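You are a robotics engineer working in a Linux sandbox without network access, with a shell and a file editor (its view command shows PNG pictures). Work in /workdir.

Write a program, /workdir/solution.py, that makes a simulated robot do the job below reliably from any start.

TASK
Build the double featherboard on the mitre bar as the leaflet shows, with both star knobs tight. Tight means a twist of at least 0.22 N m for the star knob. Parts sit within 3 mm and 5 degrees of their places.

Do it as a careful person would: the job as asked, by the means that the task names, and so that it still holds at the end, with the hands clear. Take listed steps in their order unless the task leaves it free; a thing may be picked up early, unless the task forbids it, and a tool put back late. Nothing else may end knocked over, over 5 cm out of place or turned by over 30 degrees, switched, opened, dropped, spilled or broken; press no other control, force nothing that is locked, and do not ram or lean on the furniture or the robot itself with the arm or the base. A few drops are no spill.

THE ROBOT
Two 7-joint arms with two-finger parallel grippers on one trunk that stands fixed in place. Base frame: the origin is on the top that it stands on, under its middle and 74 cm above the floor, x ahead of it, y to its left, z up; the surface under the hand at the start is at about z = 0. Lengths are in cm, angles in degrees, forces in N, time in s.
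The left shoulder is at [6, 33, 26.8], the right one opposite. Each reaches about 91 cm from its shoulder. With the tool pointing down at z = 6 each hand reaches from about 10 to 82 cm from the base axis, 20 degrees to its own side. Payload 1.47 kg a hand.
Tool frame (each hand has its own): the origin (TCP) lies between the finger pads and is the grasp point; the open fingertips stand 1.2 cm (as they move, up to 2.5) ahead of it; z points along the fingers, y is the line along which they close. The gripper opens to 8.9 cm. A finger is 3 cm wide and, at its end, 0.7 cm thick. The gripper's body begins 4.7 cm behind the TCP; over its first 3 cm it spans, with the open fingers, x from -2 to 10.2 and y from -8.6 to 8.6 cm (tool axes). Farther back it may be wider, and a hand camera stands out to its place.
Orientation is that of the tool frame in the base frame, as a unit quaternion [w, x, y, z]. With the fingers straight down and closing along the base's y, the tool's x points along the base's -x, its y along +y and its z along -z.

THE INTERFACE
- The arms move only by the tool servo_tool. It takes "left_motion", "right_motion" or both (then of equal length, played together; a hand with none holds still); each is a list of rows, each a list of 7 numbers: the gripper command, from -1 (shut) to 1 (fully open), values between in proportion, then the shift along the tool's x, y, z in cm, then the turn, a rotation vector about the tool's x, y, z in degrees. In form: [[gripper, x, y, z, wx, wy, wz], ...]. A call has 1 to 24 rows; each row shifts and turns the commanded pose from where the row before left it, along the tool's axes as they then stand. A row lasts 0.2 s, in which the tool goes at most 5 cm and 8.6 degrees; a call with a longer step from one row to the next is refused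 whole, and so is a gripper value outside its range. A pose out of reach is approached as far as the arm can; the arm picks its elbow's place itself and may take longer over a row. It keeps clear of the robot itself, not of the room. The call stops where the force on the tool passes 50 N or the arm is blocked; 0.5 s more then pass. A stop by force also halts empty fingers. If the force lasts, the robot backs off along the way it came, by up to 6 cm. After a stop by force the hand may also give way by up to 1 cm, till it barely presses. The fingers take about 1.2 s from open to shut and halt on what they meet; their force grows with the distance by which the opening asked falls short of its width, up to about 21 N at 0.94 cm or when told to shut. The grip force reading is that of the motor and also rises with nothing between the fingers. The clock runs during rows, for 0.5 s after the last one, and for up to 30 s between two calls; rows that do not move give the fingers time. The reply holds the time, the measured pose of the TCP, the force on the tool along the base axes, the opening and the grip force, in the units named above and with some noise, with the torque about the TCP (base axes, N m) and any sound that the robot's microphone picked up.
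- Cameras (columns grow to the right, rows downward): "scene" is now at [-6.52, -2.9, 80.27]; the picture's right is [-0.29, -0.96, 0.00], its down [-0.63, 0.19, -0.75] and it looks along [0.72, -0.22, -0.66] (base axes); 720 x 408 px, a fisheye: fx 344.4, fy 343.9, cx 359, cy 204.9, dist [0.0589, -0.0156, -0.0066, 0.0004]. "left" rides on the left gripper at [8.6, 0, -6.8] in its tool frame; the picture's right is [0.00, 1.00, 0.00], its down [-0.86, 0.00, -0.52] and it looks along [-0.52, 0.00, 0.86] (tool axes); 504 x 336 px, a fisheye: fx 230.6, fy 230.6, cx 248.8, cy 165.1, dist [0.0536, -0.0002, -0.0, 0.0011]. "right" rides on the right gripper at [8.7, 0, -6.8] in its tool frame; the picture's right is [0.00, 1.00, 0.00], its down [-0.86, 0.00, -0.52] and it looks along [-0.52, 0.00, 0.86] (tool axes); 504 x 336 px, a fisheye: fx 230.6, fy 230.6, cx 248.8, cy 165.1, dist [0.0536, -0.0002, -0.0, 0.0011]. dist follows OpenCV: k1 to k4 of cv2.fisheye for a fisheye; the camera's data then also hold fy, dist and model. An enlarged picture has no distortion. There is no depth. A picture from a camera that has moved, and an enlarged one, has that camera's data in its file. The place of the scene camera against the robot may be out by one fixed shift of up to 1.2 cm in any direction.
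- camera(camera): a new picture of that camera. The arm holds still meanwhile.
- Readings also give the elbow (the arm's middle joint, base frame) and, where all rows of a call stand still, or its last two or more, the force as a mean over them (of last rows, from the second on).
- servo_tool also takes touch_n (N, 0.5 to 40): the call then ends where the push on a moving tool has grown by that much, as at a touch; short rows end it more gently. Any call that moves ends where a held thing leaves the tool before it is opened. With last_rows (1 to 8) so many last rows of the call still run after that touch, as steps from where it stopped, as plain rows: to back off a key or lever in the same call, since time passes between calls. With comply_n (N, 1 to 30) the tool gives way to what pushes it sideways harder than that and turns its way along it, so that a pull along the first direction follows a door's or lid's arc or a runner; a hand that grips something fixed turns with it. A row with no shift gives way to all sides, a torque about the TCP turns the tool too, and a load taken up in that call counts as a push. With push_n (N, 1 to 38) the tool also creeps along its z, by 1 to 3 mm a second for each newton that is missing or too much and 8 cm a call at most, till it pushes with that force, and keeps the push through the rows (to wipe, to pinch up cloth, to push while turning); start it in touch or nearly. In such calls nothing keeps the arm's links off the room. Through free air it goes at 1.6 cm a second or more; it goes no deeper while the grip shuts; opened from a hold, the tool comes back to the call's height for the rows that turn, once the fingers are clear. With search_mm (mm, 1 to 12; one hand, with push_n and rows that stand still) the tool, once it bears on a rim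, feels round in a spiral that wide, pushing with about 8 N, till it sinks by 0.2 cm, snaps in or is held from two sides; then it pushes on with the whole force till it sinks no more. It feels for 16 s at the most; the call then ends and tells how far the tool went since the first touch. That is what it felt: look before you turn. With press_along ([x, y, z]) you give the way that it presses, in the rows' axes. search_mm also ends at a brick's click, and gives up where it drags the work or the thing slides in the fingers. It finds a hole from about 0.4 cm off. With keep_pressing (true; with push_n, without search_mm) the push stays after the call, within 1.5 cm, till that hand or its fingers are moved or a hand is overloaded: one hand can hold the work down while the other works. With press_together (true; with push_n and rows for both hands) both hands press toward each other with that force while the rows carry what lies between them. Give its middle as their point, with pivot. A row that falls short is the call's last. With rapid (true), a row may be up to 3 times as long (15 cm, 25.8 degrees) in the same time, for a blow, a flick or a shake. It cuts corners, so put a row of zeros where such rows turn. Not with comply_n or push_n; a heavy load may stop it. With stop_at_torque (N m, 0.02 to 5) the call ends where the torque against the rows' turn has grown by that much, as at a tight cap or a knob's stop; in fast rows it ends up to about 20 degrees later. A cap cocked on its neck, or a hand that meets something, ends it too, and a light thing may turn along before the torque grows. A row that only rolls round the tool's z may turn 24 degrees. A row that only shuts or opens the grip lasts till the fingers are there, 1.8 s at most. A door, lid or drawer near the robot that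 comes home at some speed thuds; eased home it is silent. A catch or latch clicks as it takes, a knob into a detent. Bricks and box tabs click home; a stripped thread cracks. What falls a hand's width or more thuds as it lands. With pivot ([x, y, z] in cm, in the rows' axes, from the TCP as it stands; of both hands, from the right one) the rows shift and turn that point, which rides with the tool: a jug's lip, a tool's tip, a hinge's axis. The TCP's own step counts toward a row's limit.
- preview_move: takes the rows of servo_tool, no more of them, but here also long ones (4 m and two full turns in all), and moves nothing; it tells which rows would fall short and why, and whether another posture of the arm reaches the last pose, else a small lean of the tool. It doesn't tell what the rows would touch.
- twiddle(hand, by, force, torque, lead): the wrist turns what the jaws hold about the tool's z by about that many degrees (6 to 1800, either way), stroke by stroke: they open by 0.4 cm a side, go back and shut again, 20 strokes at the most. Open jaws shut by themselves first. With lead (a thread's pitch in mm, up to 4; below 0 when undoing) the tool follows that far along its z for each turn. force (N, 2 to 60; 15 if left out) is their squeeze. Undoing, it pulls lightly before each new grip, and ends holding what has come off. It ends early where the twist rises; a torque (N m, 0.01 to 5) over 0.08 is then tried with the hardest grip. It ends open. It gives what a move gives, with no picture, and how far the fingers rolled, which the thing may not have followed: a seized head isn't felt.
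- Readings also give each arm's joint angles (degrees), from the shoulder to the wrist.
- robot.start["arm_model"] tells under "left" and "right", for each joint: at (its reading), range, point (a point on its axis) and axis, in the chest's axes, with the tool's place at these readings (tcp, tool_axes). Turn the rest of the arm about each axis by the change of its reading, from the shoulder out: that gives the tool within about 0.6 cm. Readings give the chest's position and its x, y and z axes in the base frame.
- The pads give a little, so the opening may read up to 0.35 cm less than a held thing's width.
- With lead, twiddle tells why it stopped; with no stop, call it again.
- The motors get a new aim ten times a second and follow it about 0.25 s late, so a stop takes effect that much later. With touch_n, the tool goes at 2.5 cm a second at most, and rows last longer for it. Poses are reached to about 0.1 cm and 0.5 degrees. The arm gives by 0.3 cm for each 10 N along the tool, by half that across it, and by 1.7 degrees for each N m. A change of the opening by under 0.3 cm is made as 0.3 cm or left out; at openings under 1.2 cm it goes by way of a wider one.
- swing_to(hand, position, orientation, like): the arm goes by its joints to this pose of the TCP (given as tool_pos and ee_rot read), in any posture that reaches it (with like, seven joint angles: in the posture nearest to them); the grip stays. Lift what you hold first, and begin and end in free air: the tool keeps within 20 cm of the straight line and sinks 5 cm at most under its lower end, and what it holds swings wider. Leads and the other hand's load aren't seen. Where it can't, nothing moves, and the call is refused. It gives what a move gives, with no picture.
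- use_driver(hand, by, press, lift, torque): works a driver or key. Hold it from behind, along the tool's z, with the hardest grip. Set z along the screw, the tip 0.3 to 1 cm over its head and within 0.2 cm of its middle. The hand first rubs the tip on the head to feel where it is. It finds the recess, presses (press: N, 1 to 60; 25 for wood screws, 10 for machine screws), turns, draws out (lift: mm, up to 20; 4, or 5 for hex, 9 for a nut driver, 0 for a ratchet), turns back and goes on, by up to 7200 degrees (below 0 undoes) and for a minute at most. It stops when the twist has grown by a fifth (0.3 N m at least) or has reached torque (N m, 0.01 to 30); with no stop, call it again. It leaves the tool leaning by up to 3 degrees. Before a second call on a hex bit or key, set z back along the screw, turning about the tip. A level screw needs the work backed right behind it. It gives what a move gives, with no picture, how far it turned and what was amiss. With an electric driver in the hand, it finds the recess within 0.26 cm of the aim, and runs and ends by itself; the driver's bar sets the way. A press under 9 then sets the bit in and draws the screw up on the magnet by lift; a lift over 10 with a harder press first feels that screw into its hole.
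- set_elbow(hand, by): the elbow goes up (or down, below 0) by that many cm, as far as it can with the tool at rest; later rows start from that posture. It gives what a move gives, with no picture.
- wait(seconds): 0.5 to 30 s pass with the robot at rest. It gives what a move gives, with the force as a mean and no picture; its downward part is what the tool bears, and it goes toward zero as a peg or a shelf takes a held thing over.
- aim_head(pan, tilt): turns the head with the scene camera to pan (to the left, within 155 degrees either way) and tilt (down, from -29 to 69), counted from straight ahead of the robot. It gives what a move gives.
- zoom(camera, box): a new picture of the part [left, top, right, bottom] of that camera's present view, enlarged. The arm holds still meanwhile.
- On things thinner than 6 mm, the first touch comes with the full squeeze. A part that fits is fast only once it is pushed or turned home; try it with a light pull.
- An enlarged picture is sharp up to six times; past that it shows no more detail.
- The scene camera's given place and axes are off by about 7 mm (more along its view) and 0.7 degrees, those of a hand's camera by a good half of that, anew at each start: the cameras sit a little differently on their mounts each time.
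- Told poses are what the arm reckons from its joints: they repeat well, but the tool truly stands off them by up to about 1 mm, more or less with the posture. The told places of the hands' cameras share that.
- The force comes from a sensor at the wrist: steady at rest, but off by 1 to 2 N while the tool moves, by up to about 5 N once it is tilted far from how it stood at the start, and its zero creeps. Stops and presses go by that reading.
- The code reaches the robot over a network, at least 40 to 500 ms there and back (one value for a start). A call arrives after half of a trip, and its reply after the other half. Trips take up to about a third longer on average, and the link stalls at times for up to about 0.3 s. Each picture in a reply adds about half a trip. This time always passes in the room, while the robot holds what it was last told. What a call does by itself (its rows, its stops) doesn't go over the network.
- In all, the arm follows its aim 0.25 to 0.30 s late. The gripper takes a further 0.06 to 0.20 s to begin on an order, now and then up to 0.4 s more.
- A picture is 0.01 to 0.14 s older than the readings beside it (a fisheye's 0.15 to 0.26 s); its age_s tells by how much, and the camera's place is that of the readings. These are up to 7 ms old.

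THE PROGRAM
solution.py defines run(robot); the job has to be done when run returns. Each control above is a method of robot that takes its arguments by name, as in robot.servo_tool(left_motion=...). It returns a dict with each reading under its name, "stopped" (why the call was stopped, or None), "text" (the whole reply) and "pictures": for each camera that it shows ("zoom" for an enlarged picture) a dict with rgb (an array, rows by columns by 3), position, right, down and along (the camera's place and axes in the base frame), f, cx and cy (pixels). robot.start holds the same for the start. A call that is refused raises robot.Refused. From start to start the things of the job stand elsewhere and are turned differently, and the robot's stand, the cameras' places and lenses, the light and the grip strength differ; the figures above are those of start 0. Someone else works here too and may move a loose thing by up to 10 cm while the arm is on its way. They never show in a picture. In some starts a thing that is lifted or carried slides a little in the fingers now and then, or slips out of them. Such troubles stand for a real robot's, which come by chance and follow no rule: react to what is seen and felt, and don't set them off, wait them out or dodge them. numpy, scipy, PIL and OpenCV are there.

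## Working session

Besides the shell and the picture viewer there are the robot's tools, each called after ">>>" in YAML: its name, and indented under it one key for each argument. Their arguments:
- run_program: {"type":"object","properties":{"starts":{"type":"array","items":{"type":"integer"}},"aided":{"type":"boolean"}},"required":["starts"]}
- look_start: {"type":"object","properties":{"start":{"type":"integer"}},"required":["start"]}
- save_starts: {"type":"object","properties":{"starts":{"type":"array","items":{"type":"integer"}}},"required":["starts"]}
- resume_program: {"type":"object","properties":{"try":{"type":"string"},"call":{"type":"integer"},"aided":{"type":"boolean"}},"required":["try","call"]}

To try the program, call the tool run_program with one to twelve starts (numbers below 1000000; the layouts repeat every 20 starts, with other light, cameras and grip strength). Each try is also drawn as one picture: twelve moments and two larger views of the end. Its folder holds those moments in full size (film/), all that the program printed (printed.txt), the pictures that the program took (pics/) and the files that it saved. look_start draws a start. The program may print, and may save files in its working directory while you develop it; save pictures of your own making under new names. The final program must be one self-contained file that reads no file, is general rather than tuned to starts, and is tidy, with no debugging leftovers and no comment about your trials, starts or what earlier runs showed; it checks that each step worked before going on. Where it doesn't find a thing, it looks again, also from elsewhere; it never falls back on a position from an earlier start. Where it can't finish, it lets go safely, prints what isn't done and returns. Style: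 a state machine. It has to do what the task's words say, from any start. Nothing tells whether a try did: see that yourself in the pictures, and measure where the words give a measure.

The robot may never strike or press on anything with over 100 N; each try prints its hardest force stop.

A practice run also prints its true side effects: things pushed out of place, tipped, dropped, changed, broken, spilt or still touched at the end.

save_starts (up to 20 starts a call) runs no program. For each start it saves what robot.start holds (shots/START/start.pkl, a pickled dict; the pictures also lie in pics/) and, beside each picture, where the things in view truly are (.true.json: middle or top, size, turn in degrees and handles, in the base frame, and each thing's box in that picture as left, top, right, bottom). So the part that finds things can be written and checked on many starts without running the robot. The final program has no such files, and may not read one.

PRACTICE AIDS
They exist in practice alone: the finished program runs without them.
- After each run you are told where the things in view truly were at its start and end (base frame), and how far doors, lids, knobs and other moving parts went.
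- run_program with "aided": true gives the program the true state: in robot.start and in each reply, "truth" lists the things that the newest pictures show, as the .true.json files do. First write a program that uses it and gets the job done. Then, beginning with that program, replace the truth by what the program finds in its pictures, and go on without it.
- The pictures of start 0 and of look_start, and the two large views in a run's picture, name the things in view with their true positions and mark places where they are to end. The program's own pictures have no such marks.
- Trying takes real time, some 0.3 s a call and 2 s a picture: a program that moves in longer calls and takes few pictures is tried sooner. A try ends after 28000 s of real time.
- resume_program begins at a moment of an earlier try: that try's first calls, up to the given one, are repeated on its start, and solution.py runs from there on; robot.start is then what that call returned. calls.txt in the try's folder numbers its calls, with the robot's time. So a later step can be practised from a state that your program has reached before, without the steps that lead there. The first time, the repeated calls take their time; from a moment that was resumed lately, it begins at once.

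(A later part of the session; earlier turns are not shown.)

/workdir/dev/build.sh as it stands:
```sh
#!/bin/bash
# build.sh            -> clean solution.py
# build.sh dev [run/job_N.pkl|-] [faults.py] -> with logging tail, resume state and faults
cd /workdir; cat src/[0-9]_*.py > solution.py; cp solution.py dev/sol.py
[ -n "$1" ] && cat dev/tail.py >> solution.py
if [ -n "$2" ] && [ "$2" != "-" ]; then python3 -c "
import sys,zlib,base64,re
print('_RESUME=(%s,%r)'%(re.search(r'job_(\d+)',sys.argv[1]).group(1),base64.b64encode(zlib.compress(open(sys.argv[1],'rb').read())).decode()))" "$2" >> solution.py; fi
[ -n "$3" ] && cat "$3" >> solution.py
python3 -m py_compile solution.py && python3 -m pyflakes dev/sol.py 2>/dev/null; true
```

```bash
cd /workdir; sed -n 300,600p src/6_job.py
```

```text
        found = []
        for margin in (1.5, 12.0):
            box = box_round(part.place, margin)
            far = arm.look(apply(part.place, kind.hull), margin + 1)
            seen = bench.loose_in(far, [kind], box)
            if not seen or seen[0].match < 0.8 or kind in bench.last_seen:
                seen = bench.loose_in(far, [kind], box, fallen=True)
            found = seen or found
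            if found and found[0].match > 0.7:
                break
        if not found:
            bench.false_leads.append(replace(part))
            return self.retry(self.survey, f"the {kind.name} is no longer where it was")
        expected, best = part.place, likeliest(found, part.place)
        part.kind, part.place = best.kind, best.place
        if apart(part.place, expected) > 2.5:
            return self.retry(self.choose, f"the {kind.name} has moved")
        grasp = bench.grasp_for(arm, part)
        if not grasp:
            return self.push_out
        self.descend(grasp)
        seen = close_place(far, arm.look(apply(part.place, kind.hull), 0.8), part, bench.floor_under)
        if seen.match < 0.4:
            bench.false_leads.append(replace(part))
            return self.retry(self.approach, f"the {kind.name} does not lie as it seemed")
        part.place = seen.place
        return self.grasp

    def grasp(self):
        """Closes the fingers on the part, which centres it, and notes how it looks in them."""
        arm, kind, part, bench = self.arm, self.kind, self.part, self.bench
        grasp = bench.grasp_for(arm, part)
        if not grasp:
            return self.push_out
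        self.descend(grasp)
        touched = arm.move(grasp.tool, 2.0, touch_n=4.0)
        leeway = 0.4 * kind.height if kind.long else 0.15
        if not touched or arm.aim[2, 3] < grasp.tool[2, 3] + leeway:
            arm.jaws(0.0)
        if not arm.holds(kind):
            bench.failed_grasps.append(grasp)
            self.let_go()
            state = self.push_out if kind.long and len(bench.failed_grasps) % 3 == 0 else self.approach
            return self.retry(state, f"the fingers did not get hold of the {kind.name}")
        bench.stands += part.stand
        grip = inverse(arm.tool) @ part.place
        self.grip, self.sight_error = shifted(grip, (0, -apply(grip, kind.middle)[1], 0)), np.zeros(3)
        self.lifted, self.home, self.misses, self.turned = True, False, 0, 0.0
        if tilt_of(part.place) > MAX_TILT:
            return self.retry(self.set_down, f"the {kind.name} has to be stood up")
        if part.kind is not kind:
            return self.retry(self.turn_over, f"the {kind.name} lies upside down")
        seen = self.look_in_hand((1, 0, 0), 0.1)
        if seen is not None:
            self.sight_error = np.clip(seen[:3, 3] - self.grip[:3, 3], -0.06, 0.06) * (1, 0, 1)
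            self.grip = shifted(seen, -self.sight_error)
        return self.carry

    def carry(self):
        """Brings the part over the studs; where there is room it stays low, in case it should fall."""
        arm = self.arm
        low_way, height = self.bench.route(self.part, arm.bar @ self.step.place)
        self.convey(shifted(arm.aim, 1.5 * UP), 3.0)
        if np.linalg.norm(low_way) > 3:
            self.lift_to(LOW_CARRY, 6.0)
            self.convey(shifted(arm.aim, low_way), 8.0)
        self.lift_to(height, 8.0)
        self.bring_over(height, 10.0)
        return self.enter

    # ---- states: fitting a part

    def enter(self):
        """Lines the part up as it now sits in the fingers and feels it onto the studs' tips."""
        if not self.renew_grip() and self.retries < MAX_RETRIES / 2:
            raise Setback(f"the {self.kind.name} does not sit in the fingers as it was taken")
        if tilt_of(self.grip) < 180 - MAX_SWING:
            raise Setback(f"the {self.kind.name} has swung in the fingers")
        self.hanging_force = self.arm.value("ft_force")[2]
        self.bring_over(STUD_TIP + 1.0, 3.0)
        touched = self.sink_to(STUD_TIP - 1.2, 0.7, 5.0)
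        self.felt_tips = self.held()[2, 3] if touched else STUD_TIP
        if self.kind is KNOB:
            return self.start_thread if touched else self.miss
        return self.lower if self.on_studs() else self.miss

    def miss(self):
        """Lifts the part off the tips for another try, a little to one side."""
        self.lift_to(STUD_TIP + 1.5, 3.0)
        if self.misses + 1 == len(FEELING_OFFSETS):
            raise Setback(f"the {self.kind.name} does not go onto the studs")
        self.misses += 1
        return self.sight_stud if self.misses == 1 else self.enter

    def sight_stud(self):
        """Holds the part aside to see a stud from this very posture, on which the arm's errors depend."""
        arm = self.arm
        to_camera = unit(((arm.tool @ arm.camera)[:3, 3] - self.held()[:3, 3]) * (1, 1, 0))
        stud = self.step.y or max(STUDS, key=lambda y: y * arm.bar[:3, 1] @ to_camera)
        self.convey(shifted(arm.aim, 4.0 * (arm.bar[:3, 0] if self.kind.long else -to_camera)), 5.0)
        arm.bar = at_height(arm.bar, self.felt_tips - STUD_TOP)
        self.sees_studs([stud])
        arm.bar = at_height(arm.bar, BOARD_TOP)
        return self.enter

    def lower(self):
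        """Slides the part down the studs until it or the fingertips meet the stack."""
        seat = BOARD_TOP + self.step.seat
        for _ in range(3):
            tips = finger_corners(self.arm.tool, self.kind.width)[:, 2].min()
            stop = seat + max(self.held()[2, 3] - tips, 0)
            if self.held()[2, 3] < stop + 0.6 or not self.sink_to(stop + 0.4, 2.5, 8.0):
                self.sink_to(seat - 0.3, 0.4, 3.0)
            if self.held()[2, 3] < stop + 0.3:
                self.home = True
                return self.verify
            self.renew_grip()
        raise Setback(f"the {self.kind.name} sticks on the studs")

    def start_thread(self):
        """Turns the knob into its first thread and tries it with a light pull before letting go."""
        arm = self.arm
        rows = [np.r_[0, 0, 0, -8.0 * self.grip[:3, 2]]] * 24
        arm.servo(rows, push_n=4.0, pivot=self.grip[:3, 3].tolist(), stop_at_torque=0.15)
        arm.aim = start = arm.tool
        for _ in range(8):
            arm.move(shifted(arm.aim, 0.1 * UP), 0.5)
            arm.rest(3)
            self.check_hold()
            if arm.value("ft_force")[2] < self.hanging_force - 2.0:
                arm.move(shifted(arm.aim, -0.1 * UP), 0.5)
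                self.part.place = self.held()
                return self.tighten
            if arm.tool[2, 3] > start[2, 3] + 0.3:
                break
        return self.miss

    def tighten(self):
        """Takes the knob squarely on the stud's axis and screws it down until the twist rises."""
        arm, knob = self.arm, self.part.place
        arm.jaws(KNOB.width + 1.2)
        yaw = yaw_of(arm.aim) + wrapped(yaw_of(knob) + 90 - yaw_of(arm.aim), KNOB.period)
        tool = pointing_down((*(arm.bar @ self.step.place)[:2, 3],
                              knob[2, 3] + KNOB.grip_z + fingertips(KNOB.width)), yaw)
        arm.go(at_height(tool, max(tool[2, 3], arm.aim[2, 3])), 4.0)
        arm.move(tool, 2.0, touch_n=4.0)
        stopped = None
        while not stopped and self.turned < 3 * LEAST_KNOB_TURN:
            stopped = arm.twiddle(by=1080, lead=THREAD_PITCH_MM, torque=KNOB_TORQUE)
            self.turned += max(abs(arm.reading.get("fingers rolled", 0.0)), 0 if stopped else 360)
        if "torque" not in (stopped or ""):
            raise Setback(f"the star knob does not get tight: {stopped or 'it keeps turning'}")
        if self.turned < LEAST_KNOB_TURN:
            arm.twiddle(by=-self.turned - 360, lead=-THREAD_PITCH_MM)
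            self.turned = 0.0
            raise Setback("the star knob binds before it is down")
        self.home = True
        return self.verify

    def verify(self):
        """Lets go and looks from over the bar whether the part lies in its place."""
        arm, kind, bench = self.arm, self.kind, self.bench
        self.let_go()
        self.studs_seen_by = None
        for turn in (0, 70) if self.home else (0,):
            self.stand_over_bar(turn)
            if not self.home and kind is not KNOB:
                self.sees_studs(STUDS)
            place = arm.bar @ self.step.place
            seen = fitted_place(arm.look(apply(place, kind.hull), 0.8), kind, place, ARM_ERROR * self.home)
            if seen.match > 0.45:
                break
        else:
            self.lifted = False
            bench.note_fall(self.part)
            return self.choose
        if kind is KNOB and not self.home:
            self.part.place = seen.place
            return self.tighten
        print(f"{kind.name} fitted")
        bench.fitted.append(bench.todo.pop(0))
        bench.loose.remove(self.part)
        bench.failed_grasps = []
        self.lifted, self.retries = False, 0
        if not bench.todo:
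            return self.finish
        self.measure_studs()
        return self.choose

    # ---- states: trouble and the end

    def push_out(self):
        """Pushes a part that lies wedged in to where the fingers have room beside it."""
        arm = self.arm
        if self.retries > 1:    # else a fresh look comes first
            tool, way = self.bench.push_for(arm, self.part)
            arm.travel(at_height(tool, CLEAR_Z))
            arm.jaws(0.0)
            if not arm.move(tool, 2.5, touch_n=4.0):
                if arm.move(shifted(tool, PUSH_LENGTH * way), 2.5, touch_n=10.0):
                    self.bench.barred_way = way
                self.bench.last_seen[self.kind] = shifted(arm.aim, self.part.kind.radius * way)
                arm.move(tool, 2.5, touch_n=4.0)    # farther on, the other hand may bar the way up
            self.let_go()
        return self.retry(self.survey, f"the fingers had no room at the {self.kind.name}")

    def turn_over(self):
        """Passes a comb that is upside down to the other hand, which takes it from its top side."""
        giver, taker, kind = self.arm, self.other(self.arm), self.kind
        self.lift_to(CLEAR_Z, 4.0)
        self.renew_grip()
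        giver.travel(giver.facing(HAND_OVER, kind.width))
        self.part.place = self.held()
        self.check_hold()
        along = apply(inverse(self.grip), (0, 0, fingertips(kind.width)))[1]
        beside = (kind.grip_x, along - np.copysign(4.0, along), kind.height - kind.grip_z)
        tool = taker.facing(apply(self.held(), beside), kind.width)
        taker.jaws(kind.width + 2.0)
        taker.travel(tool @ pose((0, 0, -8)))
        if not taker.move(tool, 2.5, touch_n=6.0):
            taker.jaws(0.0)
        if taker.holds(kind):
            self.part.kind, self.part.place = kind, self.held() @ pose((0, 0, kind.height), (180, 0, 0))
            self.arm, self.grip = taker, inverse(taker.tool) @ self.part.place
        idle = self.other(self.arm)
        idle.jaws(kind.width + 2.0)
        idle.go(idle.aim @ pose((0, 0, -10)), 5.0)
        return self.set_down

    def set_down(self):
        """Puts the held part on a free spot of the board, to take it afresh."""
        arm = self.arm
        self.use(arm)
        tool = self.bench.rest_for(arm, self.part, self.grip)
        arm.rise(arm.aim[2, 3] + 2.0, 3.0)
        arm.travel(shifted(tool, 2.5 * UP))
        arm.move(shifted(tool, -0.8 * UP), 1.0, touch_n=3.0)
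        self.part.place, self.lifted = self.held(), False
        self.let_go()
        return self.choose

    def recover(self):
        """After a setback: finds out what the hand holds and carries on from there."""
        if self.arm and self.arm.loaded():
            return self.verify if self.on_studs() else self.set_down
        if self.lifted:
            return self.verify
        if self.arm:
            self.let_go()
        return self.survey if all(arm.bar is not None for arm in self.arms) else self.find_bar

    def finish(self):
        self.clear_hands()
        print("the featherboard is built")

    def give_up(self):
        with suppress(*self.setbacks):
            if self.arm and self.arm.loaded() and not self.on_studs() and not self.bumps:
                self.set_down()
        self.clear_hands()
        print("not done:", ", ".join(step.kind.name for step in self.bench.todo))

    def clear_hands(self):
        with suppress(*self.setbacks):
            if self.arm:
                if self.arm.loaded():
                    self.arm.move(at_height(self.arm.aim, 3.0), 2.0, touch_n=3.0)
                self.let_go()
                for arm in self.arms:
                    self.park(arm)


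def run(robot):
    Job(robot).run()
```

```bash
cd /workdir; dev/build.sh; awk 'length>110' solution.py | wc -l; cp solution.py old/solution_clean_v3.py; wc -l solution.py; grep -n -i -E "truth|open\(|pickle|debug|start [0-9]|trial|\brun [0-9]" solution.py; tail -5 solution.py; cat src/1_geometry.py src/4_arm.py
```

```text
0
1872 solution.py
                    self.park(arm)


def run(robot):
    Job(robot).run()
"""Builds the double featherboard on the mitre bar, in the order of the leaflet.

Parts are found by matching their outlines in the pictures and measured by fitting
their edges. A state machine fetches each part, lowers it over the studs, screws the
knobs tight and checks every step by sight and by feel. Lengths are in cm, angles in
degrees, forces in N; a pose is a 4 x 4 matrix in the base frame unless said otherwise.
"""
from contextlib import suppress
from dataclasses import dataclass, replace
from functools import cached_property
from itertools import product

import cv2
import numpy as np
from scipy.optimize import least_squares
from scipy.spatial.transform import Rotation

UP = np.array([0.0, 0.0, 1.0])


# ---------------------------------------------------------------- poses

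def pose(position=(0, 0, 0), turn=(0, 0, 0)):
    """The pose at a position, turned by a rotation vector."""
    matrix = np.eye(4)
    matrix[:3, :3] = Rotation.from_rotvec(np.array(turn, float), degrees=True).as_matrix()
    matrix[:3, 3] = position
    return matrix


def frame(axes, position):
    """The pose whose axes are the columns of a nearly orthonormal matrix."""
    matrix = pose(position)
    matrix[:3, :3] = Rotation.from_matrix(axes).as_matrix()
    return matrix


def level(x, y, z, yaw=0.0):
    return pose((x, y, z), (0, 0, yaw))


def pointing_down(position, yaw):
    """A tool pose with the fingers down; at yaw 0 they close along the base's y."""
    return level(*position, yaw) @ pose(turn=(0, 180, 0))


def leaning(angle):
    """Leans a tool about the line along which it closes; above zero its camera rises."""
    return pose(turn=(0, angle, 0))


def inverse(matrix):
    return np.linalg.inv(matrix)


def apply(matrix, points):
    return np.asarray(points, float) @ matrix[:3, :3].T + matrix[:3, 3]


def shifted(matrix, shift):
    return pose(shift) @ matrix


def at_height(matrix, z):
    return shifted(matrix, (0, 0, z - matrix[2, 3]))


def nudged(matrix, step):
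    """The pose shifted by step[:3] and turned about its own origin by step[3:]."""
    result = pose(turn=step[3:]) @ matrix
    result[:3, 3] = matrix[:3, 3] + step[:3]
    return result


def turned_about(point, turn):
    return pose(point, turn) @ pose(np.negative(point))


def turn_of(matrix):
    return Rotation.from_matrix(matrix[:3, :3]).as_rotvec(degrees=True)


def angle_between(a, b):
    return float(np.linalg.norm(turn_of(inverse(a) @ b)))


def yaw_of(matrix):
    return np.degrees(np.arctan2(-matrix[0, 1], matrix[1, 1]))


def tilt_of(matrix):
    return np.degrees(np.arccos(np.clip(matrix[2, 2], -1, 1)))


def wrapped(angle, period=360.0):
    return (angle + period / 2) % period - period / 2


def unit(vectors):
    return vectors / np.maximum(np.linalg.norm(vectors, axis=-1, keepdims=True), 1e-9)


def apart(a, b):
    """The level distance between the origins of two poses."""
    return float(np.hypot(*(a[:2, 3] - b[:2, 3])))


# ---------------------------------------------------------------- the arms

TRAVEL_Z = 20.0
CLEAR_Z = 15.0      # with the TCP this high, the fingers are over everything on the board
FULL_OPENING = 8.88
WRIST_LENGTH = 30.0
ELBOW_LIMIT = 26.0
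SIDE_ROOM = 47.5    # farther from the bar's middle, an elbow may meet whatever stands beside the board
JOINT_MARGINS = np.array([8, 8, 8, 5, 8, 8, 8])


class Setback(Exception):
    """A step did not work out; the state machine looks again and retries."""


def leans(tool):
    """Whether a tool leans so far that the elbow wanders in straight moves."""
    return tilt_of(tool) < 150


def fingertips(opening):
    """How far the fingertips stand ahead of the TCP."""
    return float(np.interp(opening, (0, 2.4, 3.6, 4.4, 5.6, 7.1, 8.9),
                           (2.38, 2.47, 2.40, 2.33, 2.12, 1.80, 1.18)))


def finger_corners(tool, opening):
    return apply(tool, [(x, y * (opening / 2 + 0.7), fingertips(opening))
                        for x in (-1.5, 1.5) for y in (-1, 1)])


def hand_clearance(tool, opening, obstacles):
    """The least distance between the gripper and the points in obstacles."""
    tip, half = fingertips(opening), opening / 2
    boxes = (((-1.5, half, tip - 1.6), (1.5, half + 0.8, tip)),
             ((-1.5, half, tip - 4.0), (1.5, half + 1.8, tip - 1.6)),
             ((-1.5, half, -4.7), (1.5, half + 4.2, tip - 4.0)),
             ((-2.5, 0.0, -12.0), (2.5, 8.6, -4.7)),
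             ((-5.5, 0.0, -30.0), (5.5, 6.0, -10.0)),
             ((6.5, 0.0, -12.0), (10.4, 2.0, -4.7)))
    points = apply(inverse(tool), obstacles)
    points[:, 1] = np.abs(points[:, 1])
    gaps = [np.maximum(low - points, points - high) for low, high in boxes]
    return min(float((np.linalg.norm(np.maximum(gap, 0), axis=1) + np.minimum(gap.max(1), 0)).min())
               for gap in gaps)


class Arm:
    """One arm with its gripper and camera. aim follows the pose that it was last sent to."""

    def __init__(self, robot, side):
        self.robot, self.side = robot, side
        self.outward = 1.0 if side == "left" else -1.0
        self.reading = robot.start
        self.model = robot.start["arm_model"][side]
        self.chest = frame(np.array(robot.start["chest axes"]).T, robot.start["chest position"])
        self.lens = View(robot.start["pictures"][side])
        self.camera = inverse(self.tool) @ self.lens.told
        self.mount = np.eye(4)
        self.aim = self.tool
        self.command = 1.0
        self.still = False
        self.bumps = 0
        self.bar = None

    def value(self, name):
        return np.array(self.reading[f"{self.side}_{name}"], float)

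    @property
    def tool(self):
        w, x, y, z = self.value("ee_rot")
        return frame(Rotation.from_quat([x, y, z, w]).as_matrix(), self.value("tool_pos"))

    @property
    def opening(self):
        return float(self.value("gripper_width"))

    def holds(self, kind):
        return self.command < -0.9 and -0.4 < self.opening - kind.width < (0.6 if kind is KNOB else 0.2)

    def loaded(self):
        """Whether anything at all is between the shut fingers."""
        if self.command > -0.9:
            return False
        self.rest(3)    # ends at once if the part has just left the fingers
        self.rest(5)
        return self.opening > 0.2

    def call(self, control, **arguments):
        self.still = False
        self.reading = getattr(self.robot, control)(**arguments)
        self.bumps += "blocked" in (self.reading["stopped"] or "")
        return self.reading["stopped"]

    def servo(self, rows, **options):
        rows = [[self.command, *map(float, row)] for row in rows]
        return self.call("servo_tool", **{f"{self.side}_motion": rows}, **options)

    def rest(self, rows=2):
        self.servo(np.zeros((rows, 6)))
        self.still = True

    def jaws(self, opening):
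        command = float(np.clip(2 * opening / FULL_OPENING - 1, -1, 1))
        if command != self.command or abs(self.opening - opening) > 0.4:
            self.command = command
            self.rest(1)

    def twiddle(self, **arguments):
        stopped = self.call("twiddle", hand=self.side, **arguments)
        self.aim = self.tool
        self.command = -1.0 if self.value("finger_force") > 5 else 2 * self.opening / FULL_OPENING - 1
        return stopped

    def move(self, target, speed=15.0, **options):
        """Goes to target in a straight line; returns why it stopped short, if it did."""
        start = self.aim
        shift, turn = target[:3, 3] - start[:3, 3], turn_of(inverse(start) @ target)
        count = int(np.ceil(max(np.linalg.norm(shift) / (0.2 * speed), np.linalg.norm(turn) / 8, 1)))
        rows = [np.r_[shift @ (start @ pose(turn=turn * i / count))[:3, :3], turn] / count
                for i in range(count)]
        wary = (leans(start) or leans(target)) and not options
        stage = int(np.clip(15 / speed, 1, 3)) if wary else 24
        for first in range(0, count, stage):
            elbow_limit = max(self.elbow_out() + 0.2, SIDE_ROOM)
            stopped = self.servo(rows[first:first + stage], **options)
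            if wary and self.elbow_out() > elbow_limit:
                stopped = "the elbow wanders too far out"
            if stopped:
                share = (self.tool[:3, 3] - start[:3, 3]) @ shift / max(shift @ shift, 1e-6)
                self.aim = shifted(start, share * shift) @ pose(turn=np.clip(share, 0, 1) * turn)
                self.follow_tool(0.0)
                return stopped
        self.aim = target
        self.follow_tool(0.0 if options else 0.25)
        return None

    def elbow_out(self):
        """How far the elbow stands to its own side of the bar's middle."""
        return self.outward * (self.value("elbow")[1] - (0.0 if self.bar is None else self.bar[1, 3]))

    def follow_tool(self, gain):
        """Keeps aim true: it follows the readings slowly, and at once if they are far off."""
        step = np.r_[self.tool[:3, 3] - self.aim[:3, 3], turn_of(self.tool @ inverse(self.aim))]
        lost = np.linalg.norm(step[:3]) > 0.6 or np.linalg.norm(step[3:]) > 2.0
        self.aim = nudged(self.aim, step * (1.0 if lost else gain))

    def go(self, target, speed=15.0):
        """A move through free air."""
        stopped = self.move(target, speed)
        if stopped or np.linalg.norm(self.tool[:3, 3] - target[:3, 3]) > 0.6:
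            raise Setback(f"the {self.side} arm fell short: {stopped or 'out of reach'}")

    def way_to(self, target):
        """Poses that lead to target, about the vertical the way round that the wrist allows."""
        change = wrapped(yaw_of(target) - yaw_of(self.aim))
        if abs(self.value("joint angles")[6] + self.outward * change) > 165:
            change -= 360 * np.sign(change)
        turns = np.linspace(0, change, 2 + int(abs(change) / 170))[1:-1]
        return [nudged(self.aim, (0, 0, 0, 0, 0, turn)) for turn in turns] + [target]

    def rise(self, z, speed=12.0):
        if self.aim[2, 3] < z - 0.1:
            self.move(at_height(self.aim, z), speed)

    def chain(self, angles):
        """The tool's pose and the elbow's position at these joint angles."""
        model, links = self.model, [self.chest]
        for point, axis, change in zip(model["point"], model["axis"], angles - np.array(model["at"])):
            links.append(links[-1] @ turned_about(point, np.multiply(axis, change)))
        return (links[7] @ frame(np.array(model["tool_axes"]).T, model["tcp"]),
                apply(links[3], model["point"][3]))

    def posture(self, target):
        """Joint angles for target with the elbow up and inboard, or None if out of reach."""
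        def misses(angles):
            tool, elbow = self.chain(angles)
            return np.r_[tool[:3, 3] - target[:3, 3], turn_of(inverse(tool) @ target),
                         0.1 * max(0.0, self.outward * elbow[1] - ELBOW_LIMIT),
                         0.002 * angles[2] + 0.1 * max(0.0, angles[2] - 45)]

        reach = target[:3, 3] - apply(self.chest, self.model["point"][0])
        bearing = -self.outward * np.degrees(np.arctan2(reach[1], reach[0]))
        roll = wrapped(bearing + self.outward * yaw_of(target) + 180)
        limits = np.array(self.model["range"]) + JOINT_MARGINS[:, None] * (1, -1)
        start = np.clip([bearing, 0, 10, 130, 0, 55, roll], limits[:, 0] + 1, limits[:, 1] - 1)
        result = least_squares(misses, start, bounds=limits.T, ftol=1e-4, max_nfev=40)
        easy = result.fun[6] < 0.8 and 45 < result.x[3] < (160 if leans(target) else 180)
        return result.x if easy and np.abs(result.fun[:6]).max() < 0.2 else None

    def facing(self, point, opening):
        """The pose in which the hand points level toward the other, its fingertips at point."""
        return pointing_down(point, 90 * self.outward) @ leaning(90) @ pose((0, 0, -fingertips(opening)))

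    def reaches(self, target):
        return all(self.posture(at) is not None for at in (target, at_height(target, TRAVEL_Z)))

    def swing(self, target):
        """Goes to target by the joints, with the elbow kept inboard; tells whether there was a way."""
        angles = self.posture(target)
        if angles is None:
            return False
        x, y, z, w = Rotation.from_matrix(target[:3, :3]).as_quat()
        try:
            stopped = self.call("swing_to", hand=self.side, position=target[:3, 3].tolist(),
                                orientation=[w, x, y, z], like=angles.tolist())
        except self.robot.Refused:
            return False
        self.aim = self.tool if stopped else target
        self.follow_tool(0.25)
        if stopped:
            raise Setback(f"the {self.side} arm's swing was stopped: {stopped}")
        return True

    def detour(self, target):
        """Goes to target by way of upright poses; in a straight line where there is no swing."""
        if self.posture(target) is None:
            raise Setback(f"the {self.side} arm does not reach there")
        upright = [pointing_down(end[:3, 3], yaw_of(end)) for end in (self.aim, target) if leans(end)]
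        for stop in upright + [target]:
            for waypoint in () if self.swing(stop) else self.way_to(stop):
                self.go(waypoint, 10.0)

    def travel(self, target):
        """Takes the hand up, over and down to target."""
        way = np.linalg.norm(target[:3, 3] - self.aim[:3, 3])
        turn = angle_between(self.aim, target)
        if way < 6 and turn < 20 and min(target[2, 3], self.aim[2, 3]) > CLEAR_Z:
            if way > 0.3 or turn > 1:
                self.go(target)
            return
        self.rise(TRAVEL_Z)
        if self.aim[2, 3] < CLEAR_Z:
            raise Setback(f"the {self.side} hand does not get clear of the board")
        over = at_height(target, max(TRAVEL_Z, target[2, 3]))
        if not self.swing(over):
            self.detour(over)
        if target[2, 3] < TRAVEL_Z:
            self.go(target)

    def look(self, points, margin=0.5):
        """An enlarged picture of the points and what lies within margin of them."""
        if not self.still:
            self.rest()
        around = np.vstack([np.eye(3), -np.eye(3)]) * margin
        points = (np.asarray(points)[:, None] + around).reshape(-1, 3)
        camera = self.tool @ self.camera    # placed by the same readings that the arm moves by
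        picture = self.robot.zoom(camera=self.side, box=zoom_box(self.lens, camera @ self.mount, points))
        return View({**picture["pictures"]["zoom"], "position": camera[:3, 3]}, self.mount)


class Head:
    """The scene camera."""

    def __init__(self, robot):
        self.robot = robot
        self.mount = np.eye(4)
        self.lens = None

    def turn(self, pan, tilt):
        self.robot.aim_head(pan=pan, tilt=tilt)
        self.lens = View(self.robot.camera(camera="scene")["pictures"]["scene"])

    def look(self, box):
        frame_box = zoom_box(self.lens, self.lens.told @ self.mount, box_corners(box))
        return View(self.robot.zoom(camera="scene", box=frame_box)["pictures"]["zoom"], self.mount)
```

>>> run_program:
  starts: [8500,8503,8505,8508,8514,8516,8501,8507,8512,8519]

```text
start 8500: the program ran to its end; ended at 848 s after 387 calls; force stops 0; side effects: none; picture: runs/064_start8500/film.png
truly, at the start (base frame, cm): walnut comb middle [41.8, 26.3, 2.8], turned -86.0 degrees; maple comb middle [41.7, -22.9, 2.8], turned -93.0 degrees; clamp strap middle [40.5, 2.0, 3.2], turned -90.0 degrees; spacer middle [31.5, 22.0, 3.1], turned -90.0 degrees; thick washer middle [25.0, 22.0, 3.3], turned -90.0 degrees; spacer middle [31.5, 28.0, 3.1], turned -90.0 degrees; thick washer middle [25.0, 28.0, 3.3], turned -90.0 degrees; star knob middle [29.5, -18.0, 3.4], turned -90.0 degrees; star knob middle [29.5, -25.5, 3.4], turned -90.0 degrees; mitre bar middle [28.5, 2.0, 6.1], turned -90.0 degrees; featherboard kit board middle [34.5, 2.0, 1.8], turned -90.0 degrees; featherboard leaflet middle [63.6, 7.9, 13.3], turned -88.0 degrees
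truly, at the end (base frame, cm): walnut comb middle [29.7, 1.2, 3.7], turned -89.0 degrees; maple comb middle [29.7, 1.1, 7.5], turned -89.0 degrees; clamp strap middle [28.5, 1.9, 8.7], turned -90.0 degrees; spacer middle [28.6, -2.6, 5.6], turned -89.0 degrees; thick washer middle [28.6, -2.6, 9.2], turned -75.0 degrees; spacer middle [28.4, 6.4, 5.6], turned -89.0 degrees; thick washer middle [28.4, 6.4, 9.2], turned -64.0 degrees; star knob middle [28.4, 6.4, 10.8], turned 106.0 degrees; star knob middle [28.6, -2.6, 10.8], turned 103.0 degrees; mitre bar middle [28.5, 1.9, 6.1], turned -89.0 degrees; featherboard kit board middle [34.5, 2.0, 1.8], turned -90.0 degrees; featherboard leaflet middle [63.6, 7.9, 13.3], turned -88.0 degrees
walnut comb fitted
spacer fitted
spacer fitted
the maple comb does not lie as it seemed
the maple comb has moved
maple comb fitted
clamp strap fitted
thick washer fitted
thick washer fitted
star knob fitted
star knob fitted
the featherboard is built

start 8503: the program ran to its end; ended at 1042 s after 419 calls; force stops 0; side effects: none; picture: runs/064_start8503/film.png
truly, at the start (base frame, cm): walnut comb middle [41.8, 31.3, 2.8], turned -86.0 degrees; maple comb middle [41.7, -17.9, 2.8], turned -93.0 degrees; clamp strap middle [40.5, 7.0, 3.2], turned -90.0 degrees; spacer middle [31.5, 27.0, 3.1], turned -90.0 degrees; thick washer middle [25.0, 27.0, 3.3], turned -90.0 degrees; spacer middle [31.5, 33.0, 3.1], turned -90.0 degrees; thick washer middle [25.0, 33.0, 3.3], turned -90.0 degrees; star knob middle [29.5, -13.0, 3.4], turned -90.0 degrees; star knob middle [29.5, -20.5, 3.4], turned -90.0 degrees; featherboard leaflet middle [62.8, 8.5, 13.3], turned -90.0 degrees; featherboard kit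 board middle [34.5, 7.0, 1.8], turned -90.0 degrees; mitre bar middle [28.5, 7.0, 6.1], turned -90.0 degrees
truly, at the end (base frame, cm): walnut comb middle [29.7, 6.2, 3.7], turned -89.0 degrees; maple comb middle [29.7, 6.2, 7.5], turned -89.0 degrees; clamp strap middle [28.5, 7.0, 8.7], turned -89.0 degrees; spacer middle [28.6, 2.5, 5.6], turned -89.0 degrees; thick washer middle [28.6, 2.4, 9.2], turned -113.0 degrees; spacer middle [28.5, 11.5, 5.6], turned -89.0 degrees; thick washer middle [28.4, 11.4, 9.2], turned -68.0 degrees; star knob middle [28.4, 11.5, 10.8], turned 107.0 degrees; star knob middle [28.6, 2.5, 10.8], turned 102.0 degrees; mitre bar middle [28.5, 7.0, 6.1], turned -89.0 degrees; featherboard kit board middle [34.5, 7.0, 1.8], turned -90.0 degrees; featherboard leaflet middle [62.8, 8.5, 13.3], turned -90.0 degrees
the walnut comb slipped in the fingers or out of them
the walnut comb does not lie as it seemed
the walnut comb has moved
walnut comb fitted
spacer fitted
spacer fitted
maple comb fitted
clamp strap fitted
thick washer fitted
thick washer fitted
star knob fitted
star knob fitted
the featherboard is built

start 8505: the program ran to its end; ended at 872 s after 371 calls; force stops 0; side effects: none; picture: runs/064_start8505/film.png
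truly, at the start (base frame, cm): walnut comb middle [41.8, 26.3, 2.8], turned -86.0 degrees; maple comb middle [41.7, -22.9, 2.8], turned -93.0 degrees; clamp strap middle [40.5, 2.0, 3.2], turned -90.0 degrees; spacer middle [31.5, 22.0, 3.1], turned -90.0 degrees; thick washer middle [25.0, 22.0, 3.3], turned -90.0 degrees; spacer middle [31.5, 28.0, 3.1], turned -90.0 degrees; thick washer middle [25.0, 28.0, 3.3], turned -90.0 degrees; star knob middle [29.5, -18.0, 3.4], turned -90.0 degrees; star knob middle [29.5, -25.5, 3.4], turned -90.0 degrees; featherboard leaflet middle [63.5, 0.5, 13.3], turned -92.0 degrees; featherboard kit board middle [34.5, 2.0, 1.8], turned -90.0 degrees; mitre bar middle [28.5, 2.0, 6.1], turned -90.0 degrees
truly, at the end (base frame, cm): walnut comb middle [29.7, 1.2, 3.7], turned -89.0 degrees; maple comb middle [29.6, 1.1, 7.5], turned -89.0 degrees; clamp strap middle [28.5, 1.9, 8.7], turned -89.0 degrees; spacer middle [28.5, -2.6, 5.6], turned -89.0 degrees; thick washer middle [28.6, -2.6, 9.2], turned -88.0 degrees; spacer middle [28.4, 6.4, 5.6], turned -89.0 degrees; thick washer middle [28.4, 6.5, 9.2], turned -114.0 degrees; star knob middle [28.4, 6.4, 10.8], turned 106.0 degrees; star knob middle [28.6, -2.6, 10.8], turned 101.0 degrees; mitre bar middle [28.5, 1.9, 6.1], turned -89.0 degrees; featherboard kit board middle [34.5, 2.0, 1.8], turned -90.0 degrees; featherboard leaflet middle [63.5, 0.5, 13.3], turned -92.0 degrees
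walnut comb fitted
spacer fitted
spacer fitted
maple comb fitted
clamp strap fitted
thick washer fitted
thick washer fitted
star knob fitted
star knob fitted
the featherboard is built

start 8508: the program ran to its end; ended at 917 s after 384 calls; force stops 0; side effects: none; picture: runs/064_start8508/film.png
truly, at the start (base frame, cm): walnut comb middle [41.7, 16.3, 2.8], turned -86.0 degrees; maple comb middle [41.7, -32.8, 2.8], turned -93.0 degrees; clamp strap middle [40.5, -8.0, 3.2], turned -90.0 degrees; spacer middle [31.5, 12.0, 3.1], turned -90.0 degrees; thick washer middle [25.0, 12.0, 3.3], turned -90.0 degrees; spacer middle [31.5, 18.0, 3.1], turned -90.0 degrees; thick washer middle [25.0, 18.0, 3.3], turned -90.0 degrees; star knob middle [29.5, -28.0, 3.4], turned -90.0 degrees; star knob middle [29.5, -35.5, 3.4], turned -90.0 degrees; featherboard kit board middle [34.5, -8.0, 1.8], turned -90.0 degrees; mitre bar middle [28.5, -8.0, 6.1], turned -90.0 degrees; featherboard leaflet middle [63.1, -6.7, 13.3], turned -86.0 degrees
truly, at the end (base frame, cm): walnut comb middle [29.7, -8.9, 3.7], turned -89.0 degrees; maple comb middle [29.7, -8.8, 7.5], turned -89.0 degrees; clamp strap middle [28.5, -8.0, 8.7], turned -89.0 degrees; spacer middle [28.5, -12.6, 5.6], turned -89.0 degrees; thick washer middle [28.6, -12.5, 9.2], turned -90.0 degrees; spacer middle [28.5, -3.6, 5.6], turned -89.0 degrees; thick washer middle [28.5, -3.6, 9.2], turned -89.0 degrees; star knob middle [28.4, -3.6, 10.8], turned 106.0 degrees; star knob middle [28.6, -12.6, 10.8], turned 103.0 degrees; mitre bar middle [28.5, -8.1, 6.1], turned -89.0 degrees; featherboard kit board middle [34.5, -8.0, 1.8], turned -90.0 degrees; featherboard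 leaflet middle [63.1, -6.7, 13.3], turned -86.0 degrees
walnut comb fitted
spacer fitted
spacer fitted
the maple comb does not lie as it seemed
the maple comb has moved
maple comb fitted
clamp strap fitted
thick washer fitted
thick washer fitted
star knob fitted
star knob fitted
the featherboard is built

start 8514: the program ran to its end; ended at 922 s after 371 calls; force stops 0; side effects: none; picture: runs/064_start8514/film.png
truly, at the start (base frame, cm): walnut comb middle [41.7, 11.3, 2.8], turned -86.0 degrees; maple comb middle [41.7, -37.8, 2.8], turned -93.0 degrees; clamp strap middle [40.5, -13.0, 3.2], turned -90.0 degrees; spacer middle [31.5, 7.0, 3.1], turned -90.0 degrees; thick washer middle [25.0, 7.0, 3.3], turned -90.0 degrees; spacer middle [31.5, 13.0, 3.1], turned -90.0 degrees; thick washer middle [25.0, 13.0, 3.3], turned -90.0 degrees; star knob middle [29.5, -33.0, 3.4], turned -90.0 degrees; star knob middle [29.5, -40.5, 3.4], turned -90.0 degrees; mitre bar middle [28.5, -13.0, 6.1], turned -90.0 degrees; featherboard kit board middle [34.5, -13.0, 1.8], turned -90.0 degrees; featherboard leaflet middle [63.4, -14.9, 13.3], turned -92.0 degrees
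truly, at the end (base frame, cm): walnut comb middle [29.7, -13.7, 3.7], turned -89.0 degrees; maple comb middle [29.7, -13.8, 7.5], turned -89.0 degrees; clamp strap middle [28.4, -13.0, 8.7], turned -89.0 degrees; spacer middle [28.6, -17.4, 5.6], turned -89.0 degrees; thick washer middle [28.5, -17.5, 9.2], turned -89.0 degrees; spacer middle [28.4, -8.5, 5.6], turned -89.0 degrees; thick washer middle [28.4, -8.5, 9.2], turned -89.0 degrees; star knob middle [28.4, -8.5, 10.8], turned 106.0 degrees; star knob middle [28.6, -17.5, 10.8], turned 105.0 degrees; mitre bar middle [28.5, -13.0, 6.1], turned -89.0 degrees; featherboard kit board middle [34.5, -13.0, 1.8], turned -90.0 degrees; featherboard leaflet middle [63.4, -14.9, 13.3], turned -92.0 degrees
walnut comb fitted
spacer fitted
spacer fitted
maple comb fitted
clamp strap fitted
thick washer fitted
thick washer fitted
star knob fitted
star knob fitted
the featherboard is built

start 8516: the program ran to its end; ended at 924 s after 375 calls; force stops 0; side effects: none; picture: runs/064_start8516/film.png
truly, at the start (base frame, cm): walnut comb middle [41.8, 16.3, 2.8], turned -86.0 degrees; maple comb middle [41.7, -32.9, 2.8], turned -93.0 degrees; clamp strap middle [40.5, -8.0, 3.2], turned -90.0 degrees; spacer middle [31.5, 12.0, 3.1], turned -90.0 degrees; thick washer middle [25.0, 12.0, 3.3], turned -90.0 degrees; spacer middle [31.5, 18.0, 3.1], turned -90.0 degrees; thick washer middle [25.0, 18.0, 3.3], turned -90.0 degrees; star knob middle [29.5, -28.0, 3.4], turned -90.0 degrees; star knob middle [29.5, -35.5, 3.4], turned -90.0 degrees; mitre bar middle [28.5, -8.0, 6.1], turned -90.0 degrees; featherboard kit board middle [34.5, -8.0, 1.8], turned -90.0 degrees; featherboard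 leaflet middle [63.1, -10.7, 13.3], turned -92.0 degrees
truly, at the end (base frame, cm): walnut comb middle [29.7, -8.9, 3.7], turned -89.0 degrees; maple comb middle [29.7, -8.9, 7.5], turned -89.0 degrees; clamp strap middle [28.5, -8.1, 8.7], turned -90.0 degrees; spacer middle [28.5, -12.5, 5.6], turned -89.0 degrees; thick washer middle [28.6, -12.6, 9.2], turned -89.0 degrees; spacer middle [28.4, -3.6, 5.6], turned -89.0 degrees; thick washer middle [28.5, -3.6, 9.2], turned -69.0 degrees; star knob middle [28.4, -3.6, 10.8], turned 105.0 degrees; star knob middle [28.6, -12.6, 10.8], turned 103.0 degrees; mitre bar middle [28.5, -8.1, 6.1], turned -89.0 degrees; featherboard kit board middle [34.5, -8.0, 1.8], turned -90.0 degrees; featherboard leaflet middle [63.1, -10.7, 13.3], turned -92.0 degrees
walnut comb fitted
spacer fitted
spacer fitted
maple comb fitted
clamp strap fitted
thick washer fitted
thick washer fitted
star knob fitted
star knob fitted
the featherboard is built

start 8501: the program ran to its end; ended at 856 s after 371 calls; force stops 0; side effects: none; picture: runs/064_start8501/film.png
truly, at the start (base frame, cm): walnut comb middle [41.8, 21.3, 2.8], turned -86.0 degrees; maple comb middle [41.7, -27.9, 2.8], turned -93.0 degrees; clamp strap middle [40.5, -3.0, 3.2], turned -90.0 degrees; spacer middle [31.5, 17.0, 3.1], turned -90.0 degrees; thick washer middle [25.0, 17.0, 3.3], turned -90.0 degrees; spacer middle [31.5, 23.0, 3.1], turned -90.0 degrees; thick washer middle [25.0, 23.0, 3.3], turned -90.0 degrees; star knob middle [29.5, -23.0, 3.4], turned -90.0 degrees; star knob middle [29.5, -30.5, 3.4], turned -90.0 degrees; featherboard kit board middle [34.5, -3.0, 1.8], turned -90.0 degrees; mitre bar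 middle [28.5, -3.0, 6.1], turned -90.0 degrees; featherboard leaflet middle [64.1, 7.0, 13.3], turned -91.0 degrees
truly, at the end (base frame, cm): walnut comb middle [29.7, -3.8, 3.7], turned -89.0 degrees; maple comb middle [29.6, -3.8, 7.5], turned -89.0 degrees; clamp strap middle [28.4, -3.0, 8.7], turned -89.0 degrees; spacer middle [28.5, -7.5, 5.6], turned -89.0 degrees; thick washer middle [28.6, -7.6, 9.2], turned -92.0 degrees; spacer middle [28.4, 1.5, 5.6], turned -89.0 degrees; thick washer middle [28.4, 1.4, 9.2], turned -96.0 degrees; star knob middle [28.4, 1.4, 10.8], turned 105.0 degrees; star knob middle [28.6, -7.6, 10.8], turned 104.0 degrees; mitre bar middle [28.5, -3.1, 6.1], turned -89.0 degrees; featherboard kit board middle [34.5, -3.0, 1.8], turned -90.0 degrees; featherboard leaflet middle [64.1, 7.0, 13.3], turned -91.0 degrees
walnut comb fitted
spacer fitted
spacer fitted
maple comb fitted
clamp strap fitted
thick washer fitted
thick washer fitted
star knob fitted
star knob fitted
the featherboard is built

start 8507: the program ran to its end; ended at 829 s after 390 calls; force stops 0; side effects: none; picture: runs/064_start8507/film.png
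truly, at the start (base frame, cm): walnut comb middle [41.7, 21.3, 2.8], turned -86.0 degrees; maple comb middle [41.7, -27.8, 2.8], turned -93.0 degrees; clamp strap middle [40.5, -3.0, 3.2], turned -90.0 degrees; spacer middle [31.5, 17.0, 3.1], turned -90.0 degrees; thick washer middle [25.0, 17.0, 3.3], turned -90.0 degrees; spacer middle [31.5, 23.0, 3.1], turned -90.0 degrees; thick washer middle [25.0, 23.0, 3.3], turned -90.0 degrees; star knob middle [29.5, -23.0, 3.4], turned -90.0 degrees; star knob middle [29.5, -30.5, 3.4], turned -90.0 degrees; featherboard leaflet middle [64.0, -2.0, 13.3], turned -91.0 degrees; featherboard kit board middle [34.5, -3.0, 1.8], turned -90.0 degrees; mitre bar middle [28.5, -3.0, 6.1], turned -90.0 degrees
truly, at the end (base frame, cm): walnut comb middle [29.7, -3.9, 3.7], turned -89.0 degrees; maple comb middle [29.6, -3.9, 7.5], turned -89.0 degrees; clamp strap middle [28.4, -3.1, 8.7], turned -89.0 degrees; spacer middle [28.5, -7.6, 5.6], turned -90.0 degrees; thick washer middle [28.6, -7.5, 9.2], turned -88.0 degrees; spacer middle [28.4, 1.4, 5.6], turned -90.0 degrees; thick washer middle [28.4, 1.4, 9.2], turned -86.0 degrees; star knob middle [28.4, 1.4, 10.8], turned 105.0 degrees; star knob middle [28.6, -7.6, 10.8], turned 102.0 degrees; mitre bar middle [28.5, -3.1, 6.1], turned -89.0 degrees; featherboard kit board middle [34.5, -3.0, 1.8], turned -90.0 degrees; featherboard leaflet middle [64.0, -2.0, 13.3], turned -91.0 degrees
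walnut comb fitted
spacer fitted
spacer fitted
maple comb fitted
clamp strap fitted
thick washer fitted
thick washer fitted
the fingers did not get hold of the star knob
the star knob has moved
star knob fitted
star knob fitted
the featherboard is built

start 8512: the program ran to its end; ended at 840 s after 371 calls; force stops 0; side effects: none; picture: runs/064_start8512/film.png
truly, at the start (base frame, cm): walnut comb middle [41.7, 21.3, 2.8], turned -86.0 degrees; maple comb middle [41.7, -27.8, 2.8], turned -93.0 degrees; clamp strap middle [40.5, -3.0, 3.2], turned -90.0 degrees; spacer middle [31.5, 17.0, 3.1], turned -90.0 degrees; thick washer middle [25.0, 17.0, 3.3], turned -90.0 degrees; spacer middle [31.5, 23.0, 3.1], turned -90.0 degrees; thick washer middle [25.0, 23.0, 3.3], turned -90.0 degrees; star knob middle [29.5, -23.0, 3.4], turned -90.0 degrees; star knob middle [29.5, -30.5, 3.4], turned -90.0 degrees; featherboard leaflet middle [63.6, -6.7, 13.3], turned -89.0 degrees; featherboard kit board middle [34.5, -3.0, 1.8], turned -90.0 degrees; mitre bar middle [28.5, -3.0, 6.1], turned -90.0 degrees
truly, at the end (base frame, cm): walnut comb middle [29.7, -3.7, 3.7], turned -89.0 degrees; maple comb middle [29.7, -3.7, 7.5], turned -89.0 degrees; clamp strap middle [28.4, -3.0, 8.7], turned -89.0 degrees; spacer middle [28.6, -7.5, 5.6], turned -89.0 degrees; thick washer middle [28.6, -7.5, 9.2], turned -86.0 degrees; spacer middle [28.4, 1.5, 5.6], turned -89.0 degrees; thick washer middle [28.4, 1.4, 9.2], turned -87.0 degrees; star knob middle [28.4, 1.5, 10.8], turned 106.0 degrees; star knob middle [28.6, -7.5, 10.8], turned 87.0 degrees; mitre bar middle [28.5, -3.0, 6.1], turned -89.0 degrees; featherboard kit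 board middle [34.5, -3.0, 1.8], turned -90.0 degrees; featherboard leaflet middle [63.6, -6.7, 13.3], turned -89.0 degrees
walnut comb fitted
spacer fitted
spacer fitted
maple comb fitted
clamp strap fitted
thick washer fitted
thick washer fitted
star knob fitted
star knob fitted
the featherboard is built

start 8519: the program ran to its end; ended at 872 s after 375 calls; force stops 0; side effects: none; picture: runs/064_start8519/film.png
truly, at the start (base frame, cm): walnut comb middle [41.8, 21.3, 2.8], turned -86.0 degrees; maple comb middle [41.7, -27.9, 2.8], turned -93.0 degrees; clamp strap middle [40.5, -3.0, 3.2], turned -90.0 degrees; spacer middle [31.5, 17.0, 3.1], turned -90.0 degrees; thick washer middle [25.0, 17.0, 3.3], turned -90.0 degrees; spacer middle [31.5, 23.0, 3.1], turned -90.0 degrees; thick washer middle [25.0, 23.0, 3.3], turned -90.0 degrees; star knob middle [29.5, -23.0, 3.4], turned -90.0 degrees; star knob middle [29.5, -30.5, 3.4], turned -90.0 degrees; mitre bar middle [28.5, -3.0, 6.1], turned -90.0 degrees; featherboard kit board middle [34.5, -3.0, 1.8], turned -90.0 degrees; featherboard leaflet middle [62.9, -8.2, 13.3], turned -93.0 degrees
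truly, at the end (base frame, cm): walnut comb middle [29.7, -3.7, 3.7], turned -89.0 degrees; maple comb middle [29.7, -3.7, 7.5], turned -89.0 degrees; clamp strap middle [28.4, -2.9, 8.7], turned -89.0 degrees; spacer middle [28.5, -7.4, 5.6], turned -88.0 degrees; thick washer middle [28.6, -7.4, 9.2], turned -93.0 degrees; spacer middle [28.4, 1.6, 5.6], turned -89.0 degrees; thick washer middle [28.4, 1.6, 9.2], turned -88.0 degrees; star knob middle [28.4, 1.6, 10.8], turned 107.0 degrees; star knob middle [28.6, -7.4, 10.8], turned 105.0 degrees; mitre bar middle [28.5, -2.9, 6.1], turned -89.0 degrees; featherboard kit board middle [34.5, -3.0, 1.8], turned -90.0 degrees; featherboard leaflet middle [62.9, -8.2, 13.3], turned -93.0 degrees
walnut comb fitted
spacer fitted
spacer fitted
maple comb fitted
clamp strap fitted
thick washer fitted
thick washer fitted
star knob fitted
star knob fitted
the featherboard is built
```

```bash
cd /workdir; ls runs/064_start8512; grep -n twiddle runs/064_start8512/calls.txt | cut -c1-400; echo; grep -n twiddle runs/064_start8519/calls.txt | cut -c1-400; tail -12 runs/064_start8512/calls.txt | cut -c1-200; ls dev
```

```text
calls.txt
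film
film.png
pics
printed.txt
solution.py
318:318 559.5 s twiddle
319:319 631.9 s twiddle
360:360 752.0 s twiddle
361:361 824.2 s twiddle

320:320 583.7 s twiddle
321:321 657.1 s twiddle
364:364 783.1 s twiddle
365:365 856.2 s twiddle
360 752.0 s twiddle
361 824.2 s twiddle
362 825.1 s servo_tool
363 826.4 s servo_tool
364 827.9 s servo_tool
365 829.0 s servo_tool
366 832.2 s swing_to
367 833.4 s servo_tool
368 834.5 s servo_tool
369 834.6 s zoom
370 836.1 s servo_tool
371 839.6 s swing_to
build.sh
e.py
e1.py
e2.py
e3.py
e4.py
e5.py
e6.py
e7.py
e8.py
ed.py
f.py
f_one.py
f_res.py
f_torque.py
faults.py
fknob.py
flib.py
fslip.py
fslip2.py
jl.py
lib0.py
lib1.py
meas.py
sheet.py
show.sh
sol.py
stat.py
t_338.py
t_7409.py
t_best.py
t_cal.py
t_cal2.py
t_end.py
t_end2.py
t_flat.py
t_grasp.py
t_held.py
t_ho.py
t_hung.py
t_ik.py
t_k.py
t_k2.py
t_knobv.py
t_ks.py
t_ks2.py
t_match.py
t_near.py
t_nom.py
t_plan.py
t_plan2.py
t_push.py
t_reach.py
t_ref.py
t_rest.py
t_rf.py
t_rigid.py
t_s.py
t_sp.py
t_stud.py
t_tilt.py
t_tint.py
t_wall.py
tail.py
truth.py
util.py
wall.py
washers.py
x_ref.py
```

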